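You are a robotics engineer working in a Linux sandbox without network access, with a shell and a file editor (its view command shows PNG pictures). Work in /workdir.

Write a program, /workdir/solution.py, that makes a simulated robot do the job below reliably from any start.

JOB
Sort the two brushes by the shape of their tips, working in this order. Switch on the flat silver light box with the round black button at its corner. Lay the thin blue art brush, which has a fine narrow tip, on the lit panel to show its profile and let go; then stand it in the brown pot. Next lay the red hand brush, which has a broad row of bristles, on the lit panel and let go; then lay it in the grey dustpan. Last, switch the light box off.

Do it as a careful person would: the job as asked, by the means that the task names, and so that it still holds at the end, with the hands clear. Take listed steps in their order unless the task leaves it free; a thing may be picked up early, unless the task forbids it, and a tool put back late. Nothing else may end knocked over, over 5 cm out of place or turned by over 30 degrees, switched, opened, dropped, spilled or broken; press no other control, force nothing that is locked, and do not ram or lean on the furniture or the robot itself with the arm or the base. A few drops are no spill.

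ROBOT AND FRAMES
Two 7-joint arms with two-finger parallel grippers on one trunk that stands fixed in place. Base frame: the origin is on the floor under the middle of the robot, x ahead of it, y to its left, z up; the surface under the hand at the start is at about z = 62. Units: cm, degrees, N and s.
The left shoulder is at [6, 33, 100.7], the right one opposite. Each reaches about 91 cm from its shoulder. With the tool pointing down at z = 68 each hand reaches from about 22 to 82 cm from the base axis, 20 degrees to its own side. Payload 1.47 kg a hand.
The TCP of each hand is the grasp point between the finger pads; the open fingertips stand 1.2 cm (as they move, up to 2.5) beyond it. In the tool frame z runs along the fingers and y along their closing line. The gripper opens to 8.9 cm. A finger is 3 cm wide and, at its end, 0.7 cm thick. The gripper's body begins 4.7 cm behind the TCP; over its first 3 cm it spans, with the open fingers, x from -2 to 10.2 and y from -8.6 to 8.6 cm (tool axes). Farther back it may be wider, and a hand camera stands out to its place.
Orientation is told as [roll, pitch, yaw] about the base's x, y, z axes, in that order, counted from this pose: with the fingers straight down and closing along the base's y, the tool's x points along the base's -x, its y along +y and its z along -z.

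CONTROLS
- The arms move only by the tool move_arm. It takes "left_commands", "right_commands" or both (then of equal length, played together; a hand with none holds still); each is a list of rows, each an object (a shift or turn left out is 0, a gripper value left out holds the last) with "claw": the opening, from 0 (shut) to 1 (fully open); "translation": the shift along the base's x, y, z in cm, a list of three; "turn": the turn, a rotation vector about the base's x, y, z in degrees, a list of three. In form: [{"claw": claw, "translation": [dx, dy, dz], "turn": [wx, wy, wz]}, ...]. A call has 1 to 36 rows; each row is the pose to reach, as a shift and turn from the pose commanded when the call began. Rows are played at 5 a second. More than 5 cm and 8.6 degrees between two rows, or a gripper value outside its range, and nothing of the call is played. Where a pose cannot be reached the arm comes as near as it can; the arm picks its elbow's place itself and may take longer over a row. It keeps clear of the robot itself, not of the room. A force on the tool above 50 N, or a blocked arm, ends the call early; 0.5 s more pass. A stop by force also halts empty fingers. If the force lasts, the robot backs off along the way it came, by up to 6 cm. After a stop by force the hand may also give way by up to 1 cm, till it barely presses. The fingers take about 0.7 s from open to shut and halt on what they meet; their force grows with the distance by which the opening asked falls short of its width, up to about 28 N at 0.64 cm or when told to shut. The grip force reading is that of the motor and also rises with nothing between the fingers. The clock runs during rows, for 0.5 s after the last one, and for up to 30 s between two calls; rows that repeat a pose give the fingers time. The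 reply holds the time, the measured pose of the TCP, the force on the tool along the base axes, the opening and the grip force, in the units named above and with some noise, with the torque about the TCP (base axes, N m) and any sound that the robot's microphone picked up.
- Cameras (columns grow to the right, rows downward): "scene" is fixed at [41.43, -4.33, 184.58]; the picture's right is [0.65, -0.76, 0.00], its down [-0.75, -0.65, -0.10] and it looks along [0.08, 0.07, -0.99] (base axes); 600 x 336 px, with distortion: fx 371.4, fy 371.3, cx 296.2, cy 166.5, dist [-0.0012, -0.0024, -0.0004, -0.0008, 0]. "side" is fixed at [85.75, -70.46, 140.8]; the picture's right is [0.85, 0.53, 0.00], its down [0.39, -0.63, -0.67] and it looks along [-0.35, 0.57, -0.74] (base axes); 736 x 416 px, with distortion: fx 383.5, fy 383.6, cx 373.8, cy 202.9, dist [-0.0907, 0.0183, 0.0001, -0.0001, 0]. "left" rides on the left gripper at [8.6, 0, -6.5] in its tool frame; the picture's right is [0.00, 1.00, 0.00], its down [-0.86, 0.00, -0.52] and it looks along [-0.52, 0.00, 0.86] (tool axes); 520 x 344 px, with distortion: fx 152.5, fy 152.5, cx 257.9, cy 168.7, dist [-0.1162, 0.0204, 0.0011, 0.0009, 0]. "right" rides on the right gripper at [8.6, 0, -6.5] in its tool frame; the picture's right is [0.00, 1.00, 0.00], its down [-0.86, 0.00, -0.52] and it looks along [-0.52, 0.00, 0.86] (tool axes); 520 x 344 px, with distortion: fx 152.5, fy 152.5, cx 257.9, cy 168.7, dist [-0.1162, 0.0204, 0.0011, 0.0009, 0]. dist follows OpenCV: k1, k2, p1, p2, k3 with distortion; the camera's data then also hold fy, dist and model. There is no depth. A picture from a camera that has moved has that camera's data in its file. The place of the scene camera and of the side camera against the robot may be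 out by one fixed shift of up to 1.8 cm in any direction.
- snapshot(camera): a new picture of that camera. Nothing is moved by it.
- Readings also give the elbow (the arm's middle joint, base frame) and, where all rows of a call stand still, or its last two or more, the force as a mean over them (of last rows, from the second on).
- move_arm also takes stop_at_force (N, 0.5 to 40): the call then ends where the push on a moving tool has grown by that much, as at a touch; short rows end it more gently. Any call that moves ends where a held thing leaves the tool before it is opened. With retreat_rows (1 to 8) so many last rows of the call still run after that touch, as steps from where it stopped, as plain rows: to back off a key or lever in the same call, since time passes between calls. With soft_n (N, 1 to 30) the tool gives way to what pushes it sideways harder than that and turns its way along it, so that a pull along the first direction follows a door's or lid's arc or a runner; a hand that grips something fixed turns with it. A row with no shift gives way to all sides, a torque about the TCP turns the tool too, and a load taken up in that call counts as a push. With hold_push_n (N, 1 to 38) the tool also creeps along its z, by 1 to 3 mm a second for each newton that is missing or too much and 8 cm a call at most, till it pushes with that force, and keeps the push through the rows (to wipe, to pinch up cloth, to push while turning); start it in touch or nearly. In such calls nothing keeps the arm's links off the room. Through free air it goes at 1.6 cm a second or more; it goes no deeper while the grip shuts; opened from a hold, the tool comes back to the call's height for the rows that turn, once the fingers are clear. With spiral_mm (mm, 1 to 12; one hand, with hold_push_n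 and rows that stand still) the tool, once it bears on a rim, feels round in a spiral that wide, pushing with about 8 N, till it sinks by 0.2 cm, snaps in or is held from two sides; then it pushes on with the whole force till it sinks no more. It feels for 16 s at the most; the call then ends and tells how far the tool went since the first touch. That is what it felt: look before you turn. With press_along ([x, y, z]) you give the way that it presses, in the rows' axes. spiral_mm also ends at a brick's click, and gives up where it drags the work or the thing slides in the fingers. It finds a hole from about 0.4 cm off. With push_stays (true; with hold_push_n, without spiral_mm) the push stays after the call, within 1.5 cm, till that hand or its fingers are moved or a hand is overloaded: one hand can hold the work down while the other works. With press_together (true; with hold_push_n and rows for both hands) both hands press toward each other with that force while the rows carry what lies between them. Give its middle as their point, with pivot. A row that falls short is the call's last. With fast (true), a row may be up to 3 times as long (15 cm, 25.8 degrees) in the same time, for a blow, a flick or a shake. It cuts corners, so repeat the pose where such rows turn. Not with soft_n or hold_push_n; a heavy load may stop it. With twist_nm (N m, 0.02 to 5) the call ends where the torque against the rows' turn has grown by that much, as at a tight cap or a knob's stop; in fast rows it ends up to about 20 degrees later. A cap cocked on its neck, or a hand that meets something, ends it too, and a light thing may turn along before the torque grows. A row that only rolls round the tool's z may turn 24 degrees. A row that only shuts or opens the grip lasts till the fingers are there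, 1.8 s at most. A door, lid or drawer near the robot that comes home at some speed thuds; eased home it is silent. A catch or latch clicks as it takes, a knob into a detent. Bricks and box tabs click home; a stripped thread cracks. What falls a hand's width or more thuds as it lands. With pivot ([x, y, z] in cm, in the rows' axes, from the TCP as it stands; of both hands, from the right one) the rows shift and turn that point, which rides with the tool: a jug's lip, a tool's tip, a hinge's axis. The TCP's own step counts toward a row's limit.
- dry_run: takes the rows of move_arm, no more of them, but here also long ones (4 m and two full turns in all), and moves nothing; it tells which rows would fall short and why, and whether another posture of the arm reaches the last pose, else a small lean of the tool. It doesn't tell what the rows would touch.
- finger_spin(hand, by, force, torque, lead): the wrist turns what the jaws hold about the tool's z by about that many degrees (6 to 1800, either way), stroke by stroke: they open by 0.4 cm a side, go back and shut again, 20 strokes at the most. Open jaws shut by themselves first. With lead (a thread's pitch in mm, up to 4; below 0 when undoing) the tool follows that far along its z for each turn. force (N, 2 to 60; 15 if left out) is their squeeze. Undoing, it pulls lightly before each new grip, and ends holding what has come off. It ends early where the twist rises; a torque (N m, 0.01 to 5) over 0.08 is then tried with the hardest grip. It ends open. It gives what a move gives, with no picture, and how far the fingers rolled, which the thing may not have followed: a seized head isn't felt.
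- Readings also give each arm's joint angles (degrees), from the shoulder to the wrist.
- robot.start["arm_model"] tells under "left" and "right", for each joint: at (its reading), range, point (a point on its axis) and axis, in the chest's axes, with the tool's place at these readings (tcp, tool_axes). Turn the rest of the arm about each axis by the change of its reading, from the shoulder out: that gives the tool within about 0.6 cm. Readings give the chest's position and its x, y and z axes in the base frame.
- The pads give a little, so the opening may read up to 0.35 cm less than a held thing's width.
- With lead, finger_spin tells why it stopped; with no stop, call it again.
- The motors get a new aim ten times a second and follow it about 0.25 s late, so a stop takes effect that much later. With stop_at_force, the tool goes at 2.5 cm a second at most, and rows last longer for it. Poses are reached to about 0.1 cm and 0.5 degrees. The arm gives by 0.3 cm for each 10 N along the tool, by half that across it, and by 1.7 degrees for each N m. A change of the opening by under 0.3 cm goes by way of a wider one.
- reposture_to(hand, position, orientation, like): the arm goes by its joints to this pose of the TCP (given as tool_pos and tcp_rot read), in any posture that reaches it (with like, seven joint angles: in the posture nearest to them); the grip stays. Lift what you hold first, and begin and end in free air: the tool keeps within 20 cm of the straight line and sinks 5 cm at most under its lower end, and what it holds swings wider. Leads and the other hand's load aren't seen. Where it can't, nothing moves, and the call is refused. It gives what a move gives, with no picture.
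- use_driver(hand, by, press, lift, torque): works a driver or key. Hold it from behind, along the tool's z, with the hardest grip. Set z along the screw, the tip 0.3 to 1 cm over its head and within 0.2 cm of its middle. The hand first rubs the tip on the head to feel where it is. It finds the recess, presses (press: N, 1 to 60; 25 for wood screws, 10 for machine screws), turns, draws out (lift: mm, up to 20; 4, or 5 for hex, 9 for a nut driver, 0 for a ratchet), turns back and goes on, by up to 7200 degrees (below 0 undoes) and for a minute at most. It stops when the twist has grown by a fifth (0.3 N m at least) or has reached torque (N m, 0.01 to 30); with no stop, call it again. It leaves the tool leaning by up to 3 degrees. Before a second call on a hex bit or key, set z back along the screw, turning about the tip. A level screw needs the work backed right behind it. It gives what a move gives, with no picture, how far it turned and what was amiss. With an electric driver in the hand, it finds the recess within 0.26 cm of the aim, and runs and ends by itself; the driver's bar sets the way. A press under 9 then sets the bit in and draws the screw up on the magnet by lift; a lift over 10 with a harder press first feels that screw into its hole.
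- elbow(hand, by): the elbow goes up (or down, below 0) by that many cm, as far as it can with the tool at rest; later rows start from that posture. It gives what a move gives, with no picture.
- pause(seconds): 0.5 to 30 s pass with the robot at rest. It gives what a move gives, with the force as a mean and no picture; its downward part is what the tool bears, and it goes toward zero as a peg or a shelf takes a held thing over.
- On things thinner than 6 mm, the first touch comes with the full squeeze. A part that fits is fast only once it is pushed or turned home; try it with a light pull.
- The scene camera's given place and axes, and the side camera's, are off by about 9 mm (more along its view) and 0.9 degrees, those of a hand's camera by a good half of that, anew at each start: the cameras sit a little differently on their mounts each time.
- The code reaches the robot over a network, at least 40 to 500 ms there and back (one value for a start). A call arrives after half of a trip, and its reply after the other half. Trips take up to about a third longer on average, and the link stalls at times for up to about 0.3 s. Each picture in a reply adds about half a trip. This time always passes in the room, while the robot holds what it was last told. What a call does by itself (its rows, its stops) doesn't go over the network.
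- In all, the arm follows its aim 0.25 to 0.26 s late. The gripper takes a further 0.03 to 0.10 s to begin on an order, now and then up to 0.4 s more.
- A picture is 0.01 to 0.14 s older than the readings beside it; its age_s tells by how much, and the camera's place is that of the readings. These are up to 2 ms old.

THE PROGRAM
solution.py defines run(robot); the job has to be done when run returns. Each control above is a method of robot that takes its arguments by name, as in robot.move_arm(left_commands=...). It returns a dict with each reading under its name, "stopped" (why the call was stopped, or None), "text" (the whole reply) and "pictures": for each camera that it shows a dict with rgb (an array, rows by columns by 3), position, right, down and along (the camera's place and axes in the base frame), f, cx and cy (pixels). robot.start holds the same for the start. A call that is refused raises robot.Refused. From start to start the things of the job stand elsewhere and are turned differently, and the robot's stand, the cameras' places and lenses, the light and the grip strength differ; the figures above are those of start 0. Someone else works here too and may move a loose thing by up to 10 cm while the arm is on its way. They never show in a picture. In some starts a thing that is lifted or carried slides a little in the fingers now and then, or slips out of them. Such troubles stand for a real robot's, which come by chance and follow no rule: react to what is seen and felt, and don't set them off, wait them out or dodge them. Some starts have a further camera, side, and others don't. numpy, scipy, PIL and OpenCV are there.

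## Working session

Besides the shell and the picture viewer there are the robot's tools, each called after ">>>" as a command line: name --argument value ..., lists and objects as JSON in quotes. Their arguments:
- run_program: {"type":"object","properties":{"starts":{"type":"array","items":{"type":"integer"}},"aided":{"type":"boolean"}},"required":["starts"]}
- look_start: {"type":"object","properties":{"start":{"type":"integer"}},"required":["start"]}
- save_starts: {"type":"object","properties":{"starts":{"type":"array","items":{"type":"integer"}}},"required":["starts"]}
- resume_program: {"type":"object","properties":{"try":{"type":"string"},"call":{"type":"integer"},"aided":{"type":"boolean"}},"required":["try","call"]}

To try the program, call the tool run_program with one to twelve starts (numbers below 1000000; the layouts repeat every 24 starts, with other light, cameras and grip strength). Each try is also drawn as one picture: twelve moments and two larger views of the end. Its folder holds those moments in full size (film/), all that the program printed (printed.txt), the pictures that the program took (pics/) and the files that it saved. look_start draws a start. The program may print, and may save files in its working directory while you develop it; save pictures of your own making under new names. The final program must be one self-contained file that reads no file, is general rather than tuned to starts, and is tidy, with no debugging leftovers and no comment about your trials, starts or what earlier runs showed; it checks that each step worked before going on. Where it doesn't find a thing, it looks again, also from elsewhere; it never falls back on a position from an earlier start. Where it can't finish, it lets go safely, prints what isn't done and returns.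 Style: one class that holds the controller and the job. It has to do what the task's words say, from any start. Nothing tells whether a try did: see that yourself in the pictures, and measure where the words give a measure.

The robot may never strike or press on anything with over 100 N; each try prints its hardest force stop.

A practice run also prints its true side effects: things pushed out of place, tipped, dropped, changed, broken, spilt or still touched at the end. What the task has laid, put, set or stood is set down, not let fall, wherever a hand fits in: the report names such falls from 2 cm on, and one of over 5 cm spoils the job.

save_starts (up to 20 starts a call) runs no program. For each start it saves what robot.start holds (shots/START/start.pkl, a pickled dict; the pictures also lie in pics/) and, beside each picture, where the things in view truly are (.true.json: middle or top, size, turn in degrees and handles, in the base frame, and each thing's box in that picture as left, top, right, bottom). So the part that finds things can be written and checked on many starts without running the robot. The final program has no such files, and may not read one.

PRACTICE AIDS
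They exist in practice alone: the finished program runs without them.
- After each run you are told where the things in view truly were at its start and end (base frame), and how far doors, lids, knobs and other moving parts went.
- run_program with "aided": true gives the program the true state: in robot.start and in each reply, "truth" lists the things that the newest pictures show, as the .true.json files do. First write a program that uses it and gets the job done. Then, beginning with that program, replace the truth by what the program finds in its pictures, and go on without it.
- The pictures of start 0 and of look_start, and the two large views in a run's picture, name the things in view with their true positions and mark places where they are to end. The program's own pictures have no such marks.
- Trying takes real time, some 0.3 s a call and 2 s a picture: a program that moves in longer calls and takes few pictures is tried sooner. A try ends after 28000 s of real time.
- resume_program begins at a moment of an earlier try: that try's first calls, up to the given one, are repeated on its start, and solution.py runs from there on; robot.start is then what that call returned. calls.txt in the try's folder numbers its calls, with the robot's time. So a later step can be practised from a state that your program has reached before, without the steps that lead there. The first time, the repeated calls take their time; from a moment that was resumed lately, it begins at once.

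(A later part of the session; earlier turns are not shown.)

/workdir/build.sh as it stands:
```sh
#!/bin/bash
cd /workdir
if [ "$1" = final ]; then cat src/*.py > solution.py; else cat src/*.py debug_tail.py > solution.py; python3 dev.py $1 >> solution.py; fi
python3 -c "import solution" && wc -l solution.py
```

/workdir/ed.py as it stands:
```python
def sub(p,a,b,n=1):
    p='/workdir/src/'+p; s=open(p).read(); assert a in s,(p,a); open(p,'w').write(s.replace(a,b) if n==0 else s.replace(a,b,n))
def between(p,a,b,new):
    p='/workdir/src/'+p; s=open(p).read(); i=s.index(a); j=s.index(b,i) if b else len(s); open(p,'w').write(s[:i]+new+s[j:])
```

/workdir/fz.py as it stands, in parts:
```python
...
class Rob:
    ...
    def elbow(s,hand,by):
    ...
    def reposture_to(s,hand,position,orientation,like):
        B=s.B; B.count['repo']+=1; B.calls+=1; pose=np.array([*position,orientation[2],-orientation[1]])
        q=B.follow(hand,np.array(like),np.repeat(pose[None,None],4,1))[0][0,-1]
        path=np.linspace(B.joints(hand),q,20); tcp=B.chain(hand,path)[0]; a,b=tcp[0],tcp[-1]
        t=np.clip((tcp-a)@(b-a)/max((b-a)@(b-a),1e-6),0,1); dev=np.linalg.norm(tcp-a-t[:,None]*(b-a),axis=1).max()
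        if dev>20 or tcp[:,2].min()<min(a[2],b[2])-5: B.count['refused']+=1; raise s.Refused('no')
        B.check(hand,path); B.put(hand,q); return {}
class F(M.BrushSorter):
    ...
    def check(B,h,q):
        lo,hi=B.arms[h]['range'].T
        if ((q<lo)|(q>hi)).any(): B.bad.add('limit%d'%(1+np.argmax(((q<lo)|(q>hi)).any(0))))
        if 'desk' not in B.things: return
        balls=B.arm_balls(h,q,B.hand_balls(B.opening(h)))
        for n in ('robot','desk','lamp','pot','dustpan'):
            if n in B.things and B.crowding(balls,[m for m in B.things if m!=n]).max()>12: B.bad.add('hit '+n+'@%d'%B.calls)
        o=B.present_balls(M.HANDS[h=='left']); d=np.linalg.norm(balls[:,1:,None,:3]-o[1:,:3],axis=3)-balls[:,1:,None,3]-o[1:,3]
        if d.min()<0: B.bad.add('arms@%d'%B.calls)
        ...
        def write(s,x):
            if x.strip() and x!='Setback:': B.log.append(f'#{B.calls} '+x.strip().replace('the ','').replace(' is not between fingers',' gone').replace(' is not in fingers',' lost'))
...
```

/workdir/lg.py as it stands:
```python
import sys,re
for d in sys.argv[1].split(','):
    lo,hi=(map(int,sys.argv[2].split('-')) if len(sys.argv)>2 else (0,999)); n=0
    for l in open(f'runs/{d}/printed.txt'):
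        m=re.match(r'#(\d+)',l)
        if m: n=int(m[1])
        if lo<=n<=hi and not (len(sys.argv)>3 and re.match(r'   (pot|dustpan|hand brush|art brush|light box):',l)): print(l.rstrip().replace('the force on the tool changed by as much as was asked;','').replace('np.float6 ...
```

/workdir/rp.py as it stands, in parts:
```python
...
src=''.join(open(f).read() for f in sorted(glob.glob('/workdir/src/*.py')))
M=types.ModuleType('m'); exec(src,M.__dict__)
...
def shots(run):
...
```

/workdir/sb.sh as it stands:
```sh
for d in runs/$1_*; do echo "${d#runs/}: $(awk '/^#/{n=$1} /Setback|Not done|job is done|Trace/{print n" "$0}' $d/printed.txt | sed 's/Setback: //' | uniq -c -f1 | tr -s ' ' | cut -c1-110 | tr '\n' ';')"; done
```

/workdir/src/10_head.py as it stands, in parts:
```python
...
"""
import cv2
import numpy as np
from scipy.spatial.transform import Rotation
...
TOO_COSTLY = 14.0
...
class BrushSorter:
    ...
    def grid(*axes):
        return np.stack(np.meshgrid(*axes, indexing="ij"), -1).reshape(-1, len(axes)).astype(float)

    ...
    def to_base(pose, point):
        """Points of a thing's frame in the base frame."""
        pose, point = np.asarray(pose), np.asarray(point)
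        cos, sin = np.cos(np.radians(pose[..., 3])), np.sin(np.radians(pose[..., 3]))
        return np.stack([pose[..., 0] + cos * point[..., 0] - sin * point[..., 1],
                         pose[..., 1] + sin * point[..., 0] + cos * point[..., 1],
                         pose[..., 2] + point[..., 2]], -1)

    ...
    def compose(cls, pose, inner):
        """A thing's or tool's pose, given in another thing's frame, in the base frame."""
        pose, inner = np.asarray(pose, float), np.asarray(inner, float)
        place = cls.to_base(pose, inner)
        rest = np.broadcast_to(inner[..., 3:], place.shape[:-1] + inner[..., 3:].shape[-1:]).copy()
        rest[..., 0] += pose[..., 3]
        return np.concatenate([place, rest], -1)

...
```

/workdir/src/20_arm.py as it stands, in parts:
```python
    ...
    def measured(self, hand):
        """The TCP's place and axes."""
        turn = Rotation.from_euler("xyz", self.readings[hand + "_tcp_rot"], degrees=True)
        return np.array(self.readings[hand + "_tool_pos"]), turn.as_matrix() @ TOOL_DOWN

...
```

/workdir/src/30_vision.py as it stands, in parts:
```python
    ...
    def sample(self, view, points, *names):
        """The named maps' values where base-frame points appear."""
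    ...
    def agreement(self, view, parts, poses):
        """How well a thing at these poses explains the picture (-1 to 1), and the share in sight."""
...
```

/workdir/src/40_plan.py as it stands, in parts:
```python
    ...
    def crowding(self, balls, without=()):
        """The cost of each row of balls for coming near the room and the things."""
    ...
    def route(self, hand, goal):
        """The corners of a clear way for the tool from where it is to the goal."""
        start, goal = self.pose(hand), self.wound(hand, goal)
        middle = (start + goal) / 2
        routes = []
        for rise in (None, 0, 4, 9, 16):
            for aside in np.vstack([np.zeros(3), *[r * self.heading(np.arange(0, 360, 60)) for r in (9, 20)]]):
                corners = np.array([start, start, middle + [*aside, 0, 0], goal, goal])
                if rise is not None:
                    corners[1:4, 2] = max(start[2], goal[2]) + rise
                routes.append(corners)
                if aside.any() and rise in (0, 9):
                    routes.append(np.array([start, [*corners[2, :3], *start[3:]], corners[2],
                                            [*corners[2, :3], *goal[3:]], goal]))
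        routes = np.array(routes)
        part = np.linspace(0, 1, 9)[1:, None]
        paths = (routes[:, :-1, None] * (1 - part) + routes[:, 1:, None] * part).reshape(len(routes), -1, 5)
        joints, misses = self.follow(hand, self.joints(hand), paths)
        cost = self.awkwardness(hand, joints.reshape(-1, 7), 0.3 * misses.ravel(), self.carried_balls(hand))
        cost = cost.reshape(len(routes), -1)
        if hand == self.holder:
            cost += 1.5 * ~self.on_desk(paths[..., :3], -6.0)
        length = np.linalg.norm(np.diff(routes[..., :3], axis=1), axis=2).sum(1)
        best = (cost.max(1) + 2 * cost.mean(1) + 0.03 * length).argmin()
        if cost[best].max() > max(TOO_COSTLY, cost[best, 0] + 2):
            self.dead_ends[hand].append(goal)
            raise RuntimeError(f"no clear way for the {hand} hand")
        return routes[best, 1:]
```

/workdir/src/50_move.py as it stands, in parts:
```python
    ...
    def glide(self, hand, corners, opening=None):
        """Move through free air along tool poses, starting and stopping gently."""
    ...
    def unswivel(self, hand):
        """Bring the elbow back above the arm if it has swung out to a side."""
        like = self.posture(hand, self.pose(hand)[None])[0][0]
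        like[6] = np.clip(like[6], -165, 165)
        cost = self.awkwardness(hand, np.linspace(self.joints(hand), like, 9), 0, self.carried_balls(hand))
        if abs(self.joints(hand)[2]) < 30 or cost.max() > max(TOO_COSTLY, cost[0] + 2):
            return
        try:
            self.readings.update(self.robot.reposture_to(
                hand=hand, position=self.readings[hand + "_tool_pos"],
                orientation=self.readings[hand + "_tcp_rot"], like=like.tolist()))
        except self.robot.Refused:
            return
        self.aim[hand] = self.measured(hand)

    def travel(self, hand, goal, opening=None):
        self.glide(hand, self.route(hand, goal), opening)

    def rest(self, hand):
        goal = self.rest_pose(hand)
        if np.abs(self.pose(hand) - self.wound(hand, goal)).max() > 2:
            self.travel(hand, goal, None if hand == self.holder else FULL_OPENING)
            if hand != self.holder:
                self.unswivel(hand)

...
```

```bash
cd /workdir; grep -h -B1 "repo" runs/01[3-9]*/printed.txt runs/020*/printed.txt | grep "^#" | sed 's/F\[.*\] w/w/' | cut -c1-190 | grep -B1 "REFUSED" | head -20; grep -h "repo" runs/01[3-9]*/printed.txt runs/020*/printed.txt | wc -l;  grep -h -B1 "repo [lr]" runs/01[7-9]*/printed.txt runs/020*/printed.txt | grep "^#" | sed 's/F\[.*\] w/w/' | cut -c1-130 | head -24
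cat > t10.py <<'E'
import sys; from rp import *
import rp
s=rp.src.replace("        if cost[best].max() > max(TOO","        self.dbg=(routes,paths,joints,misses,cost,best)\n        if cost[best].max() > max(TOO")
exec(s,M.__dict__)
for e in shots('020_start38'):
    if e['call']==43:
        B,v,p=e['make'](); B.readings['left_width']=8.87
        B.route('left',np.array([58.59,6.93,76.86,-146.1,-34.9]))
        routes,paths,joints,misses,cost,best=B.dbg
        print(routes[best],joints[best,::4].round(),joints[best,-1])
        k=np.argsort(cost.max(1)+2*cost.mean(1))[:25]; print(np.c_[cost.max(1)[k],2*cost.mean(1)[k],joints[k,-1,2]].T)
E
python3 t10.py
```

```text
77
#4 move l t7 p[44.23, 16.37, 112.64] r[0.1, -27.9, -2.9] w8.88 q[9, -33, 15, 130, -2, 56, -158] 
#5 repo r t11 p[56.95, -32.79, 96.69] r[0.1, 0.0, 0.0] w8.87 q[-33, 9, 35, 108, -6, 65, -176] 
#4 move l t6 p[44.31, 16.58, 112.64] r[-0.1, -27.9, -2.7] w8.87 q[48, -32, -14, 129, -25, 61, -140] 
#5 repo r t7 p[43.74, -15.09, 99.02] r[0.0, 0.0, 0.0] w8.88 q[26, -11, -1, 125, 0, 66, -155] 
#4 repo l t6 p[48.22, 22.96, 94.52] r[0.3, -0.2, 0.1] w8.87 q[16, -5, -2, 127, -1, 58, -166] 
#5 move l t10 p[44.55, 17.07, 112.61] r[-0.1, -27.8, -2.3] w8.87 q[20, -32, 6, 130, -9, 56, -153] 
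#6 repo r t12 p[61.94, -22.76, 97.39] r[0.1, 0.3, -0.1] w8.9 q[8, 19, 2, 91, -1, 70, -169] 
#4 repo l t6 p[50.04, 18.77, 96.89] r[-0.1, -0.1, -0.1] w8.89 q[22, -1, -4, 118, 0, 63, -162] 
#5 move l t9 p[44.6, 17.33, 112.53] r[0.1, -27.8, -1.6] w8.89 q[23, -31, 4, 130, -11, 57, -151] 
#6 repo r t10 p[51.9, -32.62, 92.55] r[0.0, 0.0, 0.0] w8.86 q[98, -40, -85, 120, -43, 70, -148] 
#4 repo l t6 p[49.62, 19.81, 97.35] r[-0.1, -0.3, 0.0] w8.89 q[19, -3, -2, 119, 0, 63, -163] 
#5 move l t9 p[44.21, 16.7, 112.54] r[0.0, -27.8, -2.4] w8.89 q[22, -32, 5, 130, -10, 57, -152] 
#6 repo r t11 p[50.09, -30.93, 100.71] r[0.0, 0.0, 0.0] w8.88 q[23, -7, -19, 118, -2, 69, -175] 
#119 move r t291 p[37.09, -33.22, 109.61] r[0.0, -0.2, -28.9] w8.88 q[54, -43, -35, 124, -23, 94, -125] 
#120 repo r t293 p[37.08, -33.23, 109.62] r[-0.3, -0.3, -28.7] w8.88 q[0, -32, 0, 125, 0, 87, -151] 
#4 repo l t6 p[48.18, 22.95, 94.46] r[0.2, -0.1, -0.1] w8.87 q[15, -5, -1, 127, 0, 59, -166] 
#5 move l t10 p[44.62, 17.07, 112.66] r[-0.2, -27.7, -2.0] w8.87 q[21, -31, 5, 129, -10, 57, -152] 
#6 repo r t12 p[61.92, -22.71, 97.34] r[0.0, 0.1, 0.3] w8.9 q[9, 19, 2, 91, -1, 70, -169] 
#43 move r t111 p[36.93, -33.05, 109.68] r[-0.1, 0.1, -28.1] w8.84 q[-126, 43, 145, 124, -23, 94, -126] 
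#44 repo r t115 p[36.94, -33.08, 109.69] r[0.0, 0.3, -28.1] w8.84 q[1, -32, -1, 125, 0, 88, -152] 
#4 repo l t6 p[50.01, 18.8, 96.91] r[0.1, 0.0, -0.1] w8.89 q[25, -1, -7, 118, 0, 63, -162] 
#5 move l t10 p[44.68, 17.35, 112.52] r[-0.1, -27.8, -1.8] w8.89 q[29, -31, -1, 129, -15, 57, -149] 
#6 repo r t10 p[51.9, -32.63, 92.55] r[0.0, 0.0, 0.0] w8.86 q[98, -40, -85, 120, -43, 70, -148] 
#151 move r t377 p[36.91, -32.9, 109.63] r[0.1, -0.1, -27.8] w8.88 q[-126, 43, 146, 124, -23, 93, -126] 
[[ 37.1  33.1 109.6  28.2   0.1]
 [ 43.3  12.2 109.6  28.2   0.1]
 [ 43.3  12.2 109.6 121.1 -17.4]
 [ 43.3  12.2 109.6 213.9 -34.9]
 [ 58.6   6.9  76.9 213.9 -34.9]] [[  -8.  -31.    9.  124.    4.   87. -152.]
 [  -5.  -22.   20.  116.    7.   85. -139.]
 [  -4.  -11.   29.  105.    7.   85. -117.]
 [  -9.  -15.   28.  111.   18.   81.  -78.]
 [ -14.  -30.   31.  124.   27.   66.  -40.]
 [ -27.  -46.   46.  131.   28.   58.    6.]
 [ -45.  -58.   65.  125.   27.   62.   43.]
 [ -67.  -57.   96.  124.   37.   40.   47.]] [-86.8 -66.7 116.1 110.5  44.2  30.4  48.8]
[[  1.6   1.9   2.1   2.    2.1   2.5   2.3   2.5   2.7   2.7   2.1   2.8   2.6   2.9   2.8   2.4   2.7   2.9   3.2   3.2   2.8   3.6   3.2   3.2   3.9]
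 [  1.6   1.5   1.5   2.1   2.1   1.7   1.9   1.8   1.7   1.7   2.3   1.8   2.1   1.9   2.    2.5   2.3   2.3   2.1   2.2   2.6   1.9   2.4   2.4   1.9]
 [112.5 116.1 104.   18.6  19.1 114.1 115.5 114.7 119.  113.2  15.3 104.1  47.1 100.3  99.6  29.1  37.8 100.  117.6 -24.7  10.  114.6  34.5  28.3 113.5]]
```

```bash
cd /workdir; python3 - <<'E'
from ed import *
sub('40_plan.py','''        best = (cost.max(1) + 2 * cost.mean(1) + 0.03 * length).argmin()
''','''        swivel = np.abs(joints[:, -1, 2])  # of the elbow out of its upright plane
        best = (cost.max(1) + 2 * cost.mean(1) + 0.03 * length + 0.06 * swivel).argmin()
''')
E
sed -i 's/if dev>20 or tcp\[:,2\].min()<min(a\[2\],b\[2\])-5: .*/pass/' fz.py
cat > fz.sh <<'E'
#!/bin/bash
# fz.sh first count level
export OMP_NUM_THREADS=1 OPENBLAS_NUM_THREADS=1; cd /workdir; h=$(($1+$2/2))
python3 fz.py $1 $h $3 > f1.txt 2>&1 & python3 fz.py $h $(($1+$2)) $3 > f2.txt 2>&1; wait
cat f1.txt f2.txt > f.txt; echo "ok $(grep -c '^[0-9]* ok' f.txt) of $(wc -l < f.txt); swivel: $(grep -o 'sw [0-9]*' f.txt | cut -c4- | sort -n | tr '\n' ' ')"
grep "FAIL\|\['\|short\|no clear\|no way\|Error\|well within\|still" f.txt | sed 's/  */ /g; s/\.\]/]/g; s/\. / /g; s/art brush/A/g; s/hand brush/H/g' | cut -c1-${W:-300}
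E
chmod +x fz.sh; ./fz.sh 0 48 2
```

```text
ok 48 of 48; swivel: 13 14 14 15 15 16 16 17 17 17 18 18 18 19 19 19 20 20 21 22 22 22 23 23 23 23 24 24 24 24 24 25 25 26 27 29 30 35 35 36 37 42 43 53 53 60 101 102 
2 ok calls 109 sw 35 el 0 re 1/0 ['hit desk@57', 'limit7'] DROP [50 28 62 51] A; #24 A lost; MOVE han [ 46 -5 62 276]; #64 H gone; MOVE han [ 51 -7 62 285]; #72 H gone 18s
6 ok calls 123 sw 43 el 0 re 1/0 ['hit desk@77'] MOVE art [ 69 -11 64 -283]; #38 A gone; DROP [ 62 1 64 -414] H; #87 H lost 20s
13 ok calls 97 sw 30 el 0 re 1/0 ['hit desk@4'] MOVE art [ 42 30 62 238]; #23 A gone 15s
17 ok calls 81 sw 14 el 0 re 1/0 ['limit7'] MOVE pot [39 34 62 -8]; MOVE pot [46 36 62 21] 12s
22 ok calls 125 sw 101 el 0 re 2/0 ['limit7'] DROP [ 54 20 62 109] A; #42 A lost; DROP [56 22 62 66] A; #51 A lost; MOVE han [ 56 -27 62 255]; #78 H gone; MOVE han [ 54 -20 62 269]; #86 H gone 17s
26 ok calls 102 sw 15 el 0 re 1/0 ['limit7'] MOVE art [ 68 -4 64 125]; #35 A gone; MOVE han [ 64 2 64 -434]; #78 H gone 15s
33 ok calls 128 sw 53 el 0 re 2/0 MOVE art [42 11 62 94]; #23 A gone; MOVE art [ 50 7 62 100]; #32 A gone; #35 no way to take A; #37 no way to take A; #39 no way to take A; DROP [48 2 62 80] brush on its left; #87 H lost 20s
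37 ok calls 107 sw 14 el 0 re 1/0 ['hit desk@4'] DROP [ 64 -29 62 -314] brush on its back; #76 H lost; MOVE han [ 66 -23 62 -344]; #84 H gone 15s
41 ok calls 97 sw 17 el 0 re 1/0 ['limit7'] DROP [ 60 4 64 -72] A; #24 A lost; MOVE art [ 64 -0 64 -51]; #31 A gone 18s
46 ok calls 113 sw 102 el 0 re 2/0 ['limit7'] MOVE art [ 49 17 62 101]; #26 A gone; MOVE pot [50 46 62 12]; DROP [ 49 34 62 -68] A; #54 A lost 15s
```

```bash
cd /workdir; python3 - <<'E'
s=open('fz.py').read()
s=s.replace("        if ((q<lo)|(q>hi)).any(): B.bad.add('limit%d'%(1+np.argmax(((q<lo)|(q>hi)).any(0))))\n",
"""        import traceback; why='<'.join(f.name for f in traceback.extract_stack()[::-1][1:7] if f.name not in('send','glide','persist','run','reach','one'))
        over=np.maximum(lo-q,q-hi).max(0)
        if over.max()>1.5: B.bad.add(f'limit{1+over.argmax()} {h[0]} by {over.max():.0f} {why}@{B.calls}')
""")
s=s.replace("""            if n in B.things and B.crowding(balls,[m for m in B.things if m!=n]).max()>12: B.bad.add('hit '+n+'@%d'%B.calls)""",
"""            if n in B.things and (c:=B.crowding(balls,[m for m in B.things if m!=n])).max()>12:
                k=B.crowding(balls[c.argmax()][:,None],[m for m in B.things if m!=n]).argmax(); B.bad.add(f'hit {n} {h[0]} {c.max():.0f} ball{k} {balls[c.argmax(),k].round()} q{q[c.argmax()].round()} {why}@{B.calls}')""")
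open('fz.py','w').write(s)
E
for s in 2 6 13 17 22 26 41 46; do OMP_NUM_THREADS=1 python3 fz.py $s $((s+1)) 2 | sed 's/  */ /g' | grep -o "^.*'\]" ; done
```

```text
2 ok calls 109 sw 35 el 0 re 1/0 ['hit desk l 22 ball5 [ -1. 51. 125. 6.] q[ 40. -38. -26. 124. -16. 90. -134.] travel<rest<approach@57', 'limit7 r by 4 travel<survey@6', 'limit7 r by 5 reposture_to<unswivel<survey@5']
6 ok calls 123 sw 43 el 0 re 1/0 ['hit desk l 17 ball5 [ -0. 52. 124. 6.] q[ 44. -39. -28. 124. -17. 91. -132.] travel<rest<approach@77']
13 ok calls 97 sw 30 el 0 re 1/0 ['hit desk l 17 ball5 [ 14. 51. 124. 6.] q[ 91. -27. -72. 128. -28. 64. -146.] reposture_to<unswivel<survey@4']
17 ok calls 81 sw 14 el 0 re 1/0 ['limit7 r by 2 reposture_to<unswivel<survey@5']
22 ok calls 125 sw 101 el 0 re 2/0 ['limit7 r by 2 reposture_to<unswivel<survey@5', 'limit7 r by 2 travel<survey@6']
26 ok calls 102 sw 15 el 0 re 1/0 ['limit7 r by 4 travel<survey@6', 'limit7 r by 5 reposture_to<unswivel<survey@5']
41 ok calls 97 sw 17 el 0 re 1/0 ['limit7 r by 2 reposture_to<unswivel<survey@5']
46 ok calls 113 sw 102 el 0 re 2/0 ['limit7 r by 2 reposture_to<unswivel<survey@5', 'limit7 r by 2 travel<survey@6']
```

```bash
cd /workdir; python3 - <<'E'
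from ed import *
sub('50_move.py','''        like[6] = np.clip(like[6], -165, 165)
''','')
sub('50_move.py','''    def travel(self, hand, goal, opening=None):
''','''    def travel(self, hand, goal, opening=None):
        if 15 < abs(self.joints(hand)[2]) < 75:  # a leaning elbow would swing out farther on the way
            self.readings.update(self.robot.elbow(hand=hand, by=10))
''')
E
./fz.sh 0 48 2; grep -o "el [0-9]*" f.txt | cut -c4- | tr '\n' ' '; grep -o "left hand ou.*" -r runs/021_start38/printed.txt | head
```

```text
ok 48 of 48; swivel: 14 15 16 16 17 17 17 17 18 18 18 18 18 19 19 19 19 19 20 20 20 21 21 22 22 22 23 23 23 24 24 25 25 25 26 26 26 27 29 33 35 36 38 39 43 54 68 69 
2 ok calls 112 sw 35 el 4 re 0/0 ['hit desk l 13 ball5 [ -2 50 125 6] q[ 36 -36 -24 125 -14 89 -136] travel<rest<approach@59'] DROP [50 28 62 51] A; #25 A lost; MOVE han [ 46 -5 62 276]; #67 H gone; MOVE han [ 51 -7 62 285]; #75 H gone 16s
13 ok calls 100 sw 26 el 5 re 1/0 ['hit desk l 17 ball5 [ 14 51 124 6] q[ 91 -27 -72 128 -28 64 -146] reposture_to<unswivel<survey@4'] MOVE art [ 42 30 62 238]; #25 A gone 14s
22 ok calls 132 sw 68 el 7 re 1/0 ['limit7 r by 2 reposture_to<unswivel<survey@5', 'limit7 r by 2 travel<survey@6'] DROP [ 54 20 62 109] A; #42 A lost; DROP [56 22 62 66] A; #52 A lost; MOVE han [ 56 -27 62 255]; #80 H gone; MOVE han [ 54 -20 62 269]; #89 H gone 19s
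33 ok calls 131 sw 54 el 3 re 2/0 MOVE art [42 11 62 94]; #23 A gone; MOVE art [ 50 7 62 100]; #32 A gone; #35 no way to take A; #37 no way to take A; #39 no way to take A; DROP [48 2 62 80] brush on its left; #88 H lost 22s
37 ok calls 112 sw 17 el 4 re 1/0 ['hit desk l 17 ball5 [ 14 51 124 6] q[ 91 -27 -72 128 -28 64 -146] reposture_to<unswivel<survey@4'] DROP [ 64 -29 62 -314] brush on its back; #79 H lost; MOVE han [ 66 -23 62 -344]; #87 H gone 15s
46 ok calls 121 sw 69 el 9 re 1/0 ['limit7 r by 2 reposture_to<unswivel<survey@5', 'limit7 r by 2 travel<survey@6'] MOVE art [ 49 17 62 101]; #26 A gone; MOVE pot [50 46 62 12]; DROP [ 49 34 62 -68] A; #55 A lost 17s
4 3 4 7 1 1 5 1 4 5 6 2 5 5 2 2 3 5 4 2 1 3 7 4 4 2 3 5 2 3 4 1 2 3 7 1 4 4 2 3 3 5 2 1 1 2 9 1 left hand ou
```

```bash
cd /workdir; python3 - <<'E'
from ed import *
sub('10_head.py','import cv2\n','from contextlib import suppress\n\nimport cv2\n')
between('50_move.py','        if abs(self.joints(hand)[2]) < 30 or','    def rest(','''        if abs(self.joints(hand)[2]) > 30 and cost.max() < max(TOO_COSTLY, cost[0] + 2):
            with suppress(self.robot.Refused):
                self.readings.update(self.robot.reposture_to(
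                    hand=hand, position=self.readings[hand + "_tool_pos"],
                    orientation=self.readings[hand + "_tcp_rot"], like=like.tolist()))
                self.aim[hand] = self.measured(hand)

    def travel(self, hand, goal, opening=None):
        if 15 < abs(self.joints(hand)[2]) < 75:  # a leaning elbow would swing out farther on the way
            with suppress(self.robot.Refused):
                self.readings.update(self.robot.elbow(hand=hand, by=10))
        self.glide(hand, self.route(hand, goal), opening)

''')
E
./build.sh; (./fz.sh 100 300 2 > fz1.txt 2>&1 &) ; sleep 1
```

```text
1391 solution.py
```

>>> run_program --starts '[64,65,66,67]'

```text
start 64: the program ran to its end; ended at 248 s after 90 calls; force stops 0; side effects: none; picture: runs/022_start64/film.png
truly, at the start (base frame, cm): light box power button middle [53.0, -16.5, 64.2], slid to -0.0 (shut 0.0, open 0.2); art brush middle [35.8, 24.6, 62.5], turned -121.0 degrees; light box top top [67.9, 0.0, 64.2], turned -90.0 degrees; brush water pot middle [48.4, 38.0, 66.2], turned 19.0 degrees; hand brush middle [37.7, -4.0, 65.9], turned -99.0 degrees; dustpan middle [59.2, -37.0, 65.2], turned 0.0 degrees; desk lamp middle [75.5, 30.0, 84.8], turned -65.0 degrees; paper blending stump middle [61.0, 33.0, 62.7], turned -90.0 degrees; light box middle [67.0, 0.0, 63.1], turned -90.0 degrees
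truly, at the end (base frame, cm): light box power button middle [53.0, -16.5, 64.2], slid to -0.0 (shut 0.0, open 0.2); art brush middle [49.6, 41.5, 71.8], turned 71.0 degrees; light box top top [67.9, 0.0, 64.2], turned -90.0 degrees; brush water pot middle [48.4, 38.0, 66.2], turned 19.0 degrees; hand brush middle [64.4, -33.4, 66.3], turned -110.0 degrees; dustpan middle [59.2, -37.0, 65.2], turned 0.0 degrees
truly, parts that move: light box power button slides from 0 (shut) to 2 (open) mm: -0 at the start, -0 to 1.5 on the way, -0 at the end; top plan chest drawer slides from 0 (shut) to 613 (open) mm: 0 at the start, 0 to 0 on the way, 0 at the end; second plan chest drawer slides from 0 (shut) to 613 (open) mm: 0 at the start, 0 to 0 on the way, 0 at the end; third plan chest drawer slides from 0 (shut) to 613 (open) mm: 0 at the start, 0 to 0 on the way, 0 at the end; fourth plan chest drawer slides from 0 (shut) to 613 (open) mm: 0 at the start, 0 to 0 on the way, 0 at the end; desk lamp switch slides from 0 (shut) to 2 (open) mm: -0 at the start, -0 to -0 on the way, -0 at the end

start 65: the program ran to its end; ended at 224 s after 80 calls; force stops 0; side effects: none; picture: runs/022_start65/film.png
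truly, at the start (base frame, cm): light box power button middle [58.0, -16.5, 64.2], slid to -0.0 (shut 0.0, open 0.2); art brush middle [51.8, 14.1, 62.5], turned -101.0 degrees; light box top top [72.9, 0.0, 64.2], turned -90.0 degrees; brush water pot middle [45.9, 32.6, 66.2], turned 96.0 degrees; hand brush middle [41.8, -4.6, 65.9], turned -86.0 degrees; dustpan middle [64.2, -37.0, 65.2], turned 0.0 degrees
truly, at the end (base frame, cm): light box power button middle [58.0, -16.5, 64.2], slid to -0.0 (shut 0.0, open 0.2); art brush middle [45.2, 36.2, 71.9], turned 100.0 degrees; light box top top [72.9, 0.0, 64.2], turned -90.0 degrees; brush water pot middle [45.9, 32.6, 66.2], turned 96.0 degrees; hand brush middle [69.3, -33.4, 66.3], turned -110.0 degrees; dustpan middle [64.2, -37.0, 65.2], turned 0.0 degrees
truly, parts that move: light box power button slides from 0 (shut) to 2 (open) mm: -0 at the start, -0 to 1.5 on the way, -0 at the end; top plan chest drawer slides from 0 (shut) to 613 (open) mm: 0 at the start, 0 to 0 on the way, 0 at the end; second plan chest drawer slides from 0 (shut) to 613 (open) mm: 0 at the start, 0 to 0 on the way, 0 at the end; third plan chest drawer slides from 0 (shut) to 613 (open) mm: 0 at the start, 0 to 0 on the way, 0 at the end; desk lamp switch slides from 0 (shut) to 2 (open) mm: -0 at the start, -0 to -0 on the way, -0 at the end; fourth plan chest drawer slides from 0 (shut) to 613 (open) mm: 0 at the start, 0 to 0 on the way, 0 at the end

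start 66: the program ran to its end; ended at 197 s after 81 calls; force stops 0; side effects: none; picture: runs/022_start66/film.png
truly, at the start (base frame, cm): light box power button middle [63.0, -16.5, 64.2], slid to -0.0 (shut 0.0, open 0.2); art brush middle [44.8, 5.4, 62.5], turned 87.0 degrees; light box top top [77.9, 0.0, 64.2], turned -90.0 degrees; brush water pot middle [46.4, 39.3, 66.2], turned 12.0 degrees; hand brush middle [51.0, -6.9, 65.9], turned -90.0 degrees; dustpan middle [69.2, -37.0, 65.2], turned 0.0 degrees; paper blending stump middle [71.0, 33.0, 62.7], turned -90.0 degrees; light box middle [77.0, 0.0, 63.1], turned -90.0 degrees; desk lamp middle [85.5, 30.0, 84.8], turned -65.0 degrees; cotton rag middle [43.5, -76.4, 80.3], its own corners [[31.5, -65.3, 80.3], [32.0, -86.9, 80.4], [53.9, -86.6, 80.3], [53.5, -65.1, 80.5]], 100% lying open
truly, at the end (base frame, cm): light box power button middle [63.0, -16.5, 64.2], slid to -0.0 (shut 0.0, open 0.2); art brush middle [44.8, 5.4, 62.5], turned 87.0 degrees; light box top top [77.9, 0.0, 64.2], turned -90.0 degrees; brush water pot middle [46.4, 39.3, 66.2], turned 12.0 degrees; hand brush middle [51.0, -6.9, 65.9], turned -90.0 degrees; dustpan middle [69.2, -37.0, 65.2], turned 0.0 degrees
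truly, parts that move: light box power button slides from 0 (shut) to 2 (open) mm: -0 at the start, -0 to 1.4 on the way, -0 at the end; fixative sprayer trigger turns from 0 (shut) to 20 (open) degrees: -0 at the start, -0 to -0 on the way, -0 at the end; top plan chest drawer slides from 0 (shut) to 613 (open) mm: 0 at the start, 0 to 0 on the way, 0 at the end; second plan chest drawer slides from 0 (shut) to 613 (open) mm: 0 at the start, 0 to 0 on the way, 0 at the end; third plan chest drawer slides from 0 (shut) to 613 (open) mm: 0 at the start, 0 to 0 on the way, 0 at the end

start 67: the program ran to its end; ended at 223 s after 90 calls; force stops 0; side effects: none; picture: runs/022_start67/film.png
truly, at the start (base frame, cm): art brush middle [38.4, 9.2, 62.5], turned -85.0 degrees; light box top top [72.9, 5.0, 64.2], turned -90.0 degrees; brush water pot middle [52.1, 45.0, 66.2], turned 29.0 degrees; hand brush middle [46.0, -1.9, 65.9], turned -90.0 degrees; dustpan middle [78.8, -34.6, 65.2], turned 166.0 degrees
truly, at the end (base frame, cm): light box power button middle [58.0, -11.5, 64.2], slid to -0.0 (shut 0.0, open 0.2); art brush middle [53.4, 49.2, 72.5], turned 73.0 degrees; light box top top [72.9, 5.0, 64.2], turned -90.0 degrees; brush water pot middle [52.1, 45.0, 66.2], turned 29.0 degrees; hand brush middle [72.9, -30.3, 66.3], turned -73.0 degrees; dustpan middle [78.8, -34.6, 65.2], turned 166.0 degrees
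truly, parts that move: top plan chest drawer slides from 0 (shut) to 613 (open) mm: 0 at the start, 0 to 0 on the way, 0 at the end; light box power button slides from 0 (shut) to 2 (open) mm: -0 at the start, -0 to 1.4 on the way, -0 at the end; second plan chest drawer slides from 0 (shut) to 613 (open) mm: 0 at the start, 0 to 0 on the way, 0 at the end; desk lamp switch slides from 0 (shut) to 2 (open) mm: -0 at the start, -0 to -0 on the way, -0 at the end
```

```bash
cd /workdir; ./sb.sh 022; python3 lg.py 022_start66 0-42 | cut -c1-190
```

```text
022_start64:  1 #90 The job is done.;
022_start65:  1 #80 The job is done.;
022_start66:  6 #29 the art brush is not between the fingers; 1 #81 Not done: lay the art brush on the lit panel; stand the art brush in the pot; lay the hand brush on the;
022_start67:  1 #90 The job is done.;
#1 snap scene
#2 snap left
#3 snap right
   light box: True [78.7 -1.5 62.  -0.1]  d3.0 sc [(1.0, 1.0), 0, (0.75, 0.89), 0, (0.74, 0.89), 0]
   pot: True [46.2 39.7 62.   0. ]  d1.5 sc [0, (0.75, 1.0), 0]
   dustpan: True [ 68.6 -37.2  62.   -0. ]  d1.6 sc [(1.0, 1.0), (0.74, 1.0), (1.0, 1.0)]
   hand brush: True [ 50.9  -6.7  62.  270.2]  d1.5 sc [(1.0, 1.0), (0.99, 1.0), (1.0, 1.0)]
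   art brush: True [44.8  5.8 62.  87.2]  d1.3 sc [(0.36, 1.0), (0.74, 1.0), (0.72, 1.0)]
#4 elbo l t4 p[56.47, 16.03, 94.32] r[0.0, 0.0, 0.0] F[-0.2, 0.1, -0.2] w8.87 q[3, 14, 18, 105, -5, 62, -158]
#5 move l t8 p[44.5, 17.11, 112.59] r[0.0, -28.1, -2.0] F[0.1, 0.6, -0.4] w8.87 q[10, -33, 13, 130, -3, 56, -157]
#6 repo r t11 p[53.05, -37.1, 96.38] r[0.0, 0.1, -0.1] F[0.8, -0.3, -0.7] w8.88 q[-18, 1, 13, 116, 0, 63, 175]
#7 move r t16 p[38.77, -44.48, 121.68] r[-0.1, -4.9, 62.3] F[-0.3, 0.3, 0.2] w8.88 q[-14, -19, -6, 94, 3, 104, 98]
#8 move r t20 p[38.79, -44.44, 121.67] r[0.1, -13.9, -179.5] F[-0.7, -0.6, -0.1] w8.88 q[0, -6, -14, 80, -6, 120, -17]
#9 move r t25 p[38.81, -44.45, 121.71] r[0.0, -23.3, -61.4] F[0.1, -0.4, -0.2] w8.88 q[20, -34, -15, 110, -30, 93, -116]
#10 move r t29 p[44.53, -17.02, 112.67] r[0.1, -28.1, 1.8] F[-0.9, 0.9, -0.1] w8.88 q[56, -34, -20, 128, -30, 63, -136]
#11 snap scene
#12 snap left
#13 snap right
   find_lamp [] -> True [77.5 26.2 98.2  0. ] (0.0s)
   pot: True [46.2 39.7 62.   0. ]  d1.5 sc [(0.66, 1.0), (0.65, 1.0), (0.68, 1.0)]
   dustpan: True [ 68.6 -37.2  62.   -0. ]  d1.6 sc [(0.99, 1.0), (0.7, 1.0), (0.9, 1.0)]
   hand brush: True [ 50.9  -6.7  62.  270.2]  d1.5 sc [(1.0, 1.0), (0.97, 1.0), (1.0, 1.0)]
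   art brush: True [44.8  5.8 62.  87.2]  d1.3 sc [(0.37, 1.0), (0.67, 1.0), (0.79, 1.0)]
#14 move l t36 p[36.9, 33.05, 109.74] r[0.0, 0.1, 27.8] F[0.5, -0.1, 1.0] w8.87 q[-2, -32, 1, 125, 1, 88, -153]
#15 elbo r t37 p[44.52, -17.02, 112.62] r[0.0, -28.1, 1.8] F[0.6, -0.3, -0.6] w8.88 q[44, -32, -11, 129, -23, 60, -142]
#16 move r t40 p[64.59, -17.93, 84.89] r[0.2, -0.3, -14.8] F[0.1, 0.7, -0.1] w0.0 q[26, 33, -15, 92, 10, 56, -157]
#17 snap right
   pot: False [46.2 39.7 62.   0. ]  d1.5 sc [0]
   dustpan: False [ 68.6 -37.2  62.   -0. ]  d1.6 sc [0]
   hand brush: False [ 50.9  -6.7  62.  270.2]  d1.5 sc [0]
   art brush: False [44.8  5.8 62.  87.2]  d1.3 sc [0]
   light box: True [76.7 -0.5 62.  -0.1]  d1.8 sc [(0.81, 0.88), 0]
   glow [] -> 1.056565523147583  (0.0s)
#18 move r t43 p[62.72, -16.68, 69.87] r[0.1, -0.2, -14.9] F[0.6, 0.0, 0.2] w0.0 q[26, 47, -12, 97, 14, 37, -158]
#19 move r t46 p[62.94, -16.54, 66.66] r[0.1, -0.2, -14.9] F[-0.1, -0.4, 1.6] w0.0 q[25, 51, -10, 95, 14, 35, -158] stopped in row 12 (right hand):  the commanded pose now  heard: click
#20 move r t48 p[62.75, -16.49, 84.85] r[0.1, -0.2, -14.9] F[-0.3, -0.2, -0.5] w0.0 q[27, 31, -13, 96, 8, 54, -154]
#21 snap right
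   glow [] -> 1.807743787765503  (0.0s)
   plan_grasp ['art brush', 'light box'] -> ((4.077006469241153), 'left', array([  6.3,  -0. ,   2.9, 180. ,  20. ]), 0)  (1.9s)
#22 move r t54 p[36.91, -33.1, 109.63] r[-0.2, -0.1, -28.3] F[0.6, 0.6, 0.5] w8.87 q[25, -34, -17, 125, -10, 88, -141]
#23 move l t59 p[50.98, 7.36, 109.81] r[0.1, -5.1, 92.7] F[0.1, -0.4, 0.6] w3.02 q[17, 12, 18, 81, -8, 91, -53]
#24 move l t64 p[50.96, 7.4, 109.84] r[0.0, -15.3, -147.2] F[-0.6, -0.1, 0.3] w3.02 q[20, 16, 4, 75, 12, 98, 58]
#25 move l t68 p[45.16, 16.35, 76.12] r[0.0, -19.7, -92.9] F[-0.2, -0.3, 0.1] w3.02 q[16, 14, 2, 140, 44, 27, 66]
#26 snap left
   pot: False [46.2 39.7 62.   0. ]  d1.5 sc [0]
   dustpan: False [ 68.6 -37.2  62.   -0. ]  d1.6 sc [0]
   hand brush: False [ 50.9  -6.7  62.  270.2]  d1.5 sc [0]
   art brush: True [44.9  5.6 62.  87.2]  d0.7 sc [(0.49, 1.0)]
#27 move l t71 p[45.18, 15.15, 73.39] r[0.0, -19.7, -92.9] F[0.5, 0.3, -0.4] w3.02 q[16, 20, 5, 138, 48, 23, 63]
#28 move l t76 p[45.12, 12.15, 64.84] r[0.0, -19.7, -92.9] F[-0.3, 0.3, 0.4] w3.06 q[14, 37, 13, 130, 60, 12, 52] stopped in row 23 (left hand):  the commanded pose now l
#29 snap left
   between_fingers ['left', 'art brush'] -> False  (0.1s)
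Setback: the art brush is not between the fingers
#30 move l t78 p[45.2, 15.22, 73.43] r[0.0, -19.7, -92.9] F[-0.9, -0.1, -1.3] w3.05 q[16, 20, 5, 138, 48, 23, 63]
#31 move l t81 p[44.86, 9.64, 84.04] r[-0.1, -0.2, -89.9] F[0.0, 0.1, 0.5] w8.89 q[28, 8, 2, 130, 0, 42, 121]
#32 snap left
   art brush: True [44.9  5.8 62.  86.9]  d0.9 sc [0, (0.63, 1.0)]
   plan_grasp ['art brush', 'light box'] -> ((4.078751113796263), 'left', array([  6.3,  -0. ,   2.9, 180. ,  20. ]), 0)  (2.1s)
#33 move l t86 p[45.47, 16.27, 76.16] r[-0.3, -20.1, -93.0] F[0.5, -0.7, 0.1] w3.09 q[16, 15, 2, 139, 44, 28, 66]
#34 snap left
   pot: False [46.2 39.7 62.   0. ]  d1.5 sc [0]
   dustpan: False [ 68.6 -37.2  62.   -0. ]  d1.6 sc [0]
   hand brush: False [ 50.9  -6.7  62.  270.2]  d1.5 sc [0]
   art brush: True [44.9  5.8 62.  86.9]  d0.7 sc [(0.46, 1.0)]
#35 move l t88 p[45.38, 15.18, 73.36] r[0.1, -20.3, -93.1] F[0.1, -0.2, -0.8] w3.09 q[16, 20, 5, 138, 49, 24, 62]
#36 move l t94 p[45.19, 12.16, 64.86] r[0.1, -20.3, -93.1] F[0.2, -0.5, 0.2] w3.09 q[14, 37, 13, 130, 61, 13, 51] stopped in row 23 (left hand):  the commanded pose now l
#37 snap left
   between_fingers ['left', 'art brush'] -> False  (0.1s)
Setback: the art brush is not between the fingers
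#38 move l t96 p[45.23, 15.19, 73.47] r[0.1, -20.3, -93.1] F[-0.3, -0.6, -0.2] w3.09 q[16, 20, 4, 138, 49, 24, 62]
#39 move l t99 p[44.91, 9.85, 84.08] r[-0.2, 0.2, -90.0] F[-0.8, 0.2, 0.1] w8.82 q[28, 8, 2, 130, 0, 42, 121]
#40 snap left
   art brush: True [44.9  5.8 62.  86.9]  d0.9 sc [0, (0.63, 1.0)]
   plan_grasp ['art brush', 'light box'] -> ((4.07683093885659), 'left', array([  6.3,  -0. ,   2.9, 180. ,  20. ]), 0)  (2.0s)
#41 move l t103 p[45.37, 16.32, 76.23] r[-0.1, -20.0, -93.1] F[0.6, 0.2, -0.6] w3.1 q[17, 14, 2, 139, 44, 28, 66]
#42 snap left
   pot: False [46.2 39.7 62.   0. ]  d1.5 sc [0]
   dustpan: False [ 68.6 -37.2  62.   -0. ]  d1.6 sc [0]
   hand brush: False [ 50.9  -6.7  62.  270.2]  d1.5 sc [0]
   art brush: True [44.8  5.7 62.  87.4]  d0.7 sc [(0.44, 1.0)]
```

```bash
cd /workdir; cat > t10.py <<'E'
import sys; from rp import *; from mont import mont
ims=[]
for e in shots('022_start66'):
    if e['call'] not in (26,29,32): continue
    B,v,p=e['make'](); im=p['rgb'][...,::-1]
    bm=np.clip(np.dstack([v['maps']['blue'],v['maps']['cool'],v['maps']['seen']*0-1])*127+127,0,255).astype(np.uint8)
    ims.append(np.hstack([im,bm])); print(e['call'],e['state']['wood'])
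    parts=B.shapes['art brush'][-1]; P=np.array([[44.8,5.4,62,87.]]); poses=B.compose(P[0],B.grid([0],np.arange(-.6,.7,.1),0,[-1,0,1])); s,sh=B.agreement(v,parts,poses); k=s.argmax()
    print(s[k],sh[k],np.array([10*B.agreement(v,[q],poses[k:k+1])[0][0] for q in parts]))
    print((100*-np.diff(B.sample(v,B.to_base(poses[k],B.grid(np.arange(-10,11,2),0,0.45)),'tone'))).round().T)
    print(B.sample(v,B.to_base(poses[k],B.grid(np.arange(-10,11,2),0,0.45)),'level').round())
cv2.imwrite('v/a.jpg',np.vstack(ims),[1,90])
E
python3 t10.py
```

```text
26 {'scene': array([4.9, 4.8, 4.6], dtype=float32), 'left': array([4.9, 4.7, 4.6], dtype=float32), 'right': array([4.9, 4.8, 4.6], dtype=float32)}
0.4697824 1.0000001 [ 2.2  0.9  8.8 10. ]
[[ -3.  -6. -10. -11. -20. -22. -22. -20. -16.  -5.   5.]
 [-10. -16. -24. -35. -46. -47. -44. -43. -17.  -6.  10.]]
[127. 112.  89.  85.  77.  80.  92.  90. 131.  91.  71.]
29 {'scene': array([4.9, 4.8, 4.6], dtype=float32), 'left': array([4.8, 4.7, 4.5], dtype=float32), 'right': array([4.9, 4.8, 4.6], dtype=float32)}
0.21631442 1.0000001 [-0.8 -5.3  8.8 10. ]
[[ -5.  -6.  -6.  -7. -14. -19. -21. -15. -11.  11.  13.]
 [ -7. -13. -18. -26. -30. -32. -39. -29. -13.  23.  28.]]
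[152. 124. 107.  92. 109. 119. 101.  78. 175.  51.  62.]
32 {'scene': array([4.9, 4.8, 4.6], dtype=float32), 'left': array([4.8, 4.7, 4.5], dtype=float32), 'right': array([4.9, 4.8, 4.6], dtype=float32)}
0.60885066 1.0000001 [ 4.2  3.1  9.3 10. ]
[[ -2.  -5. -11. -15. -20. -27. -31. -29. -14. -14.  10.]
 [-13. -24. -33. -37. -44. -49. -51. -53. -15. -14.  19.]]
[ 95.  77.  71.  59.  63.  62.  67.  67. 137.  98.  52.]
```

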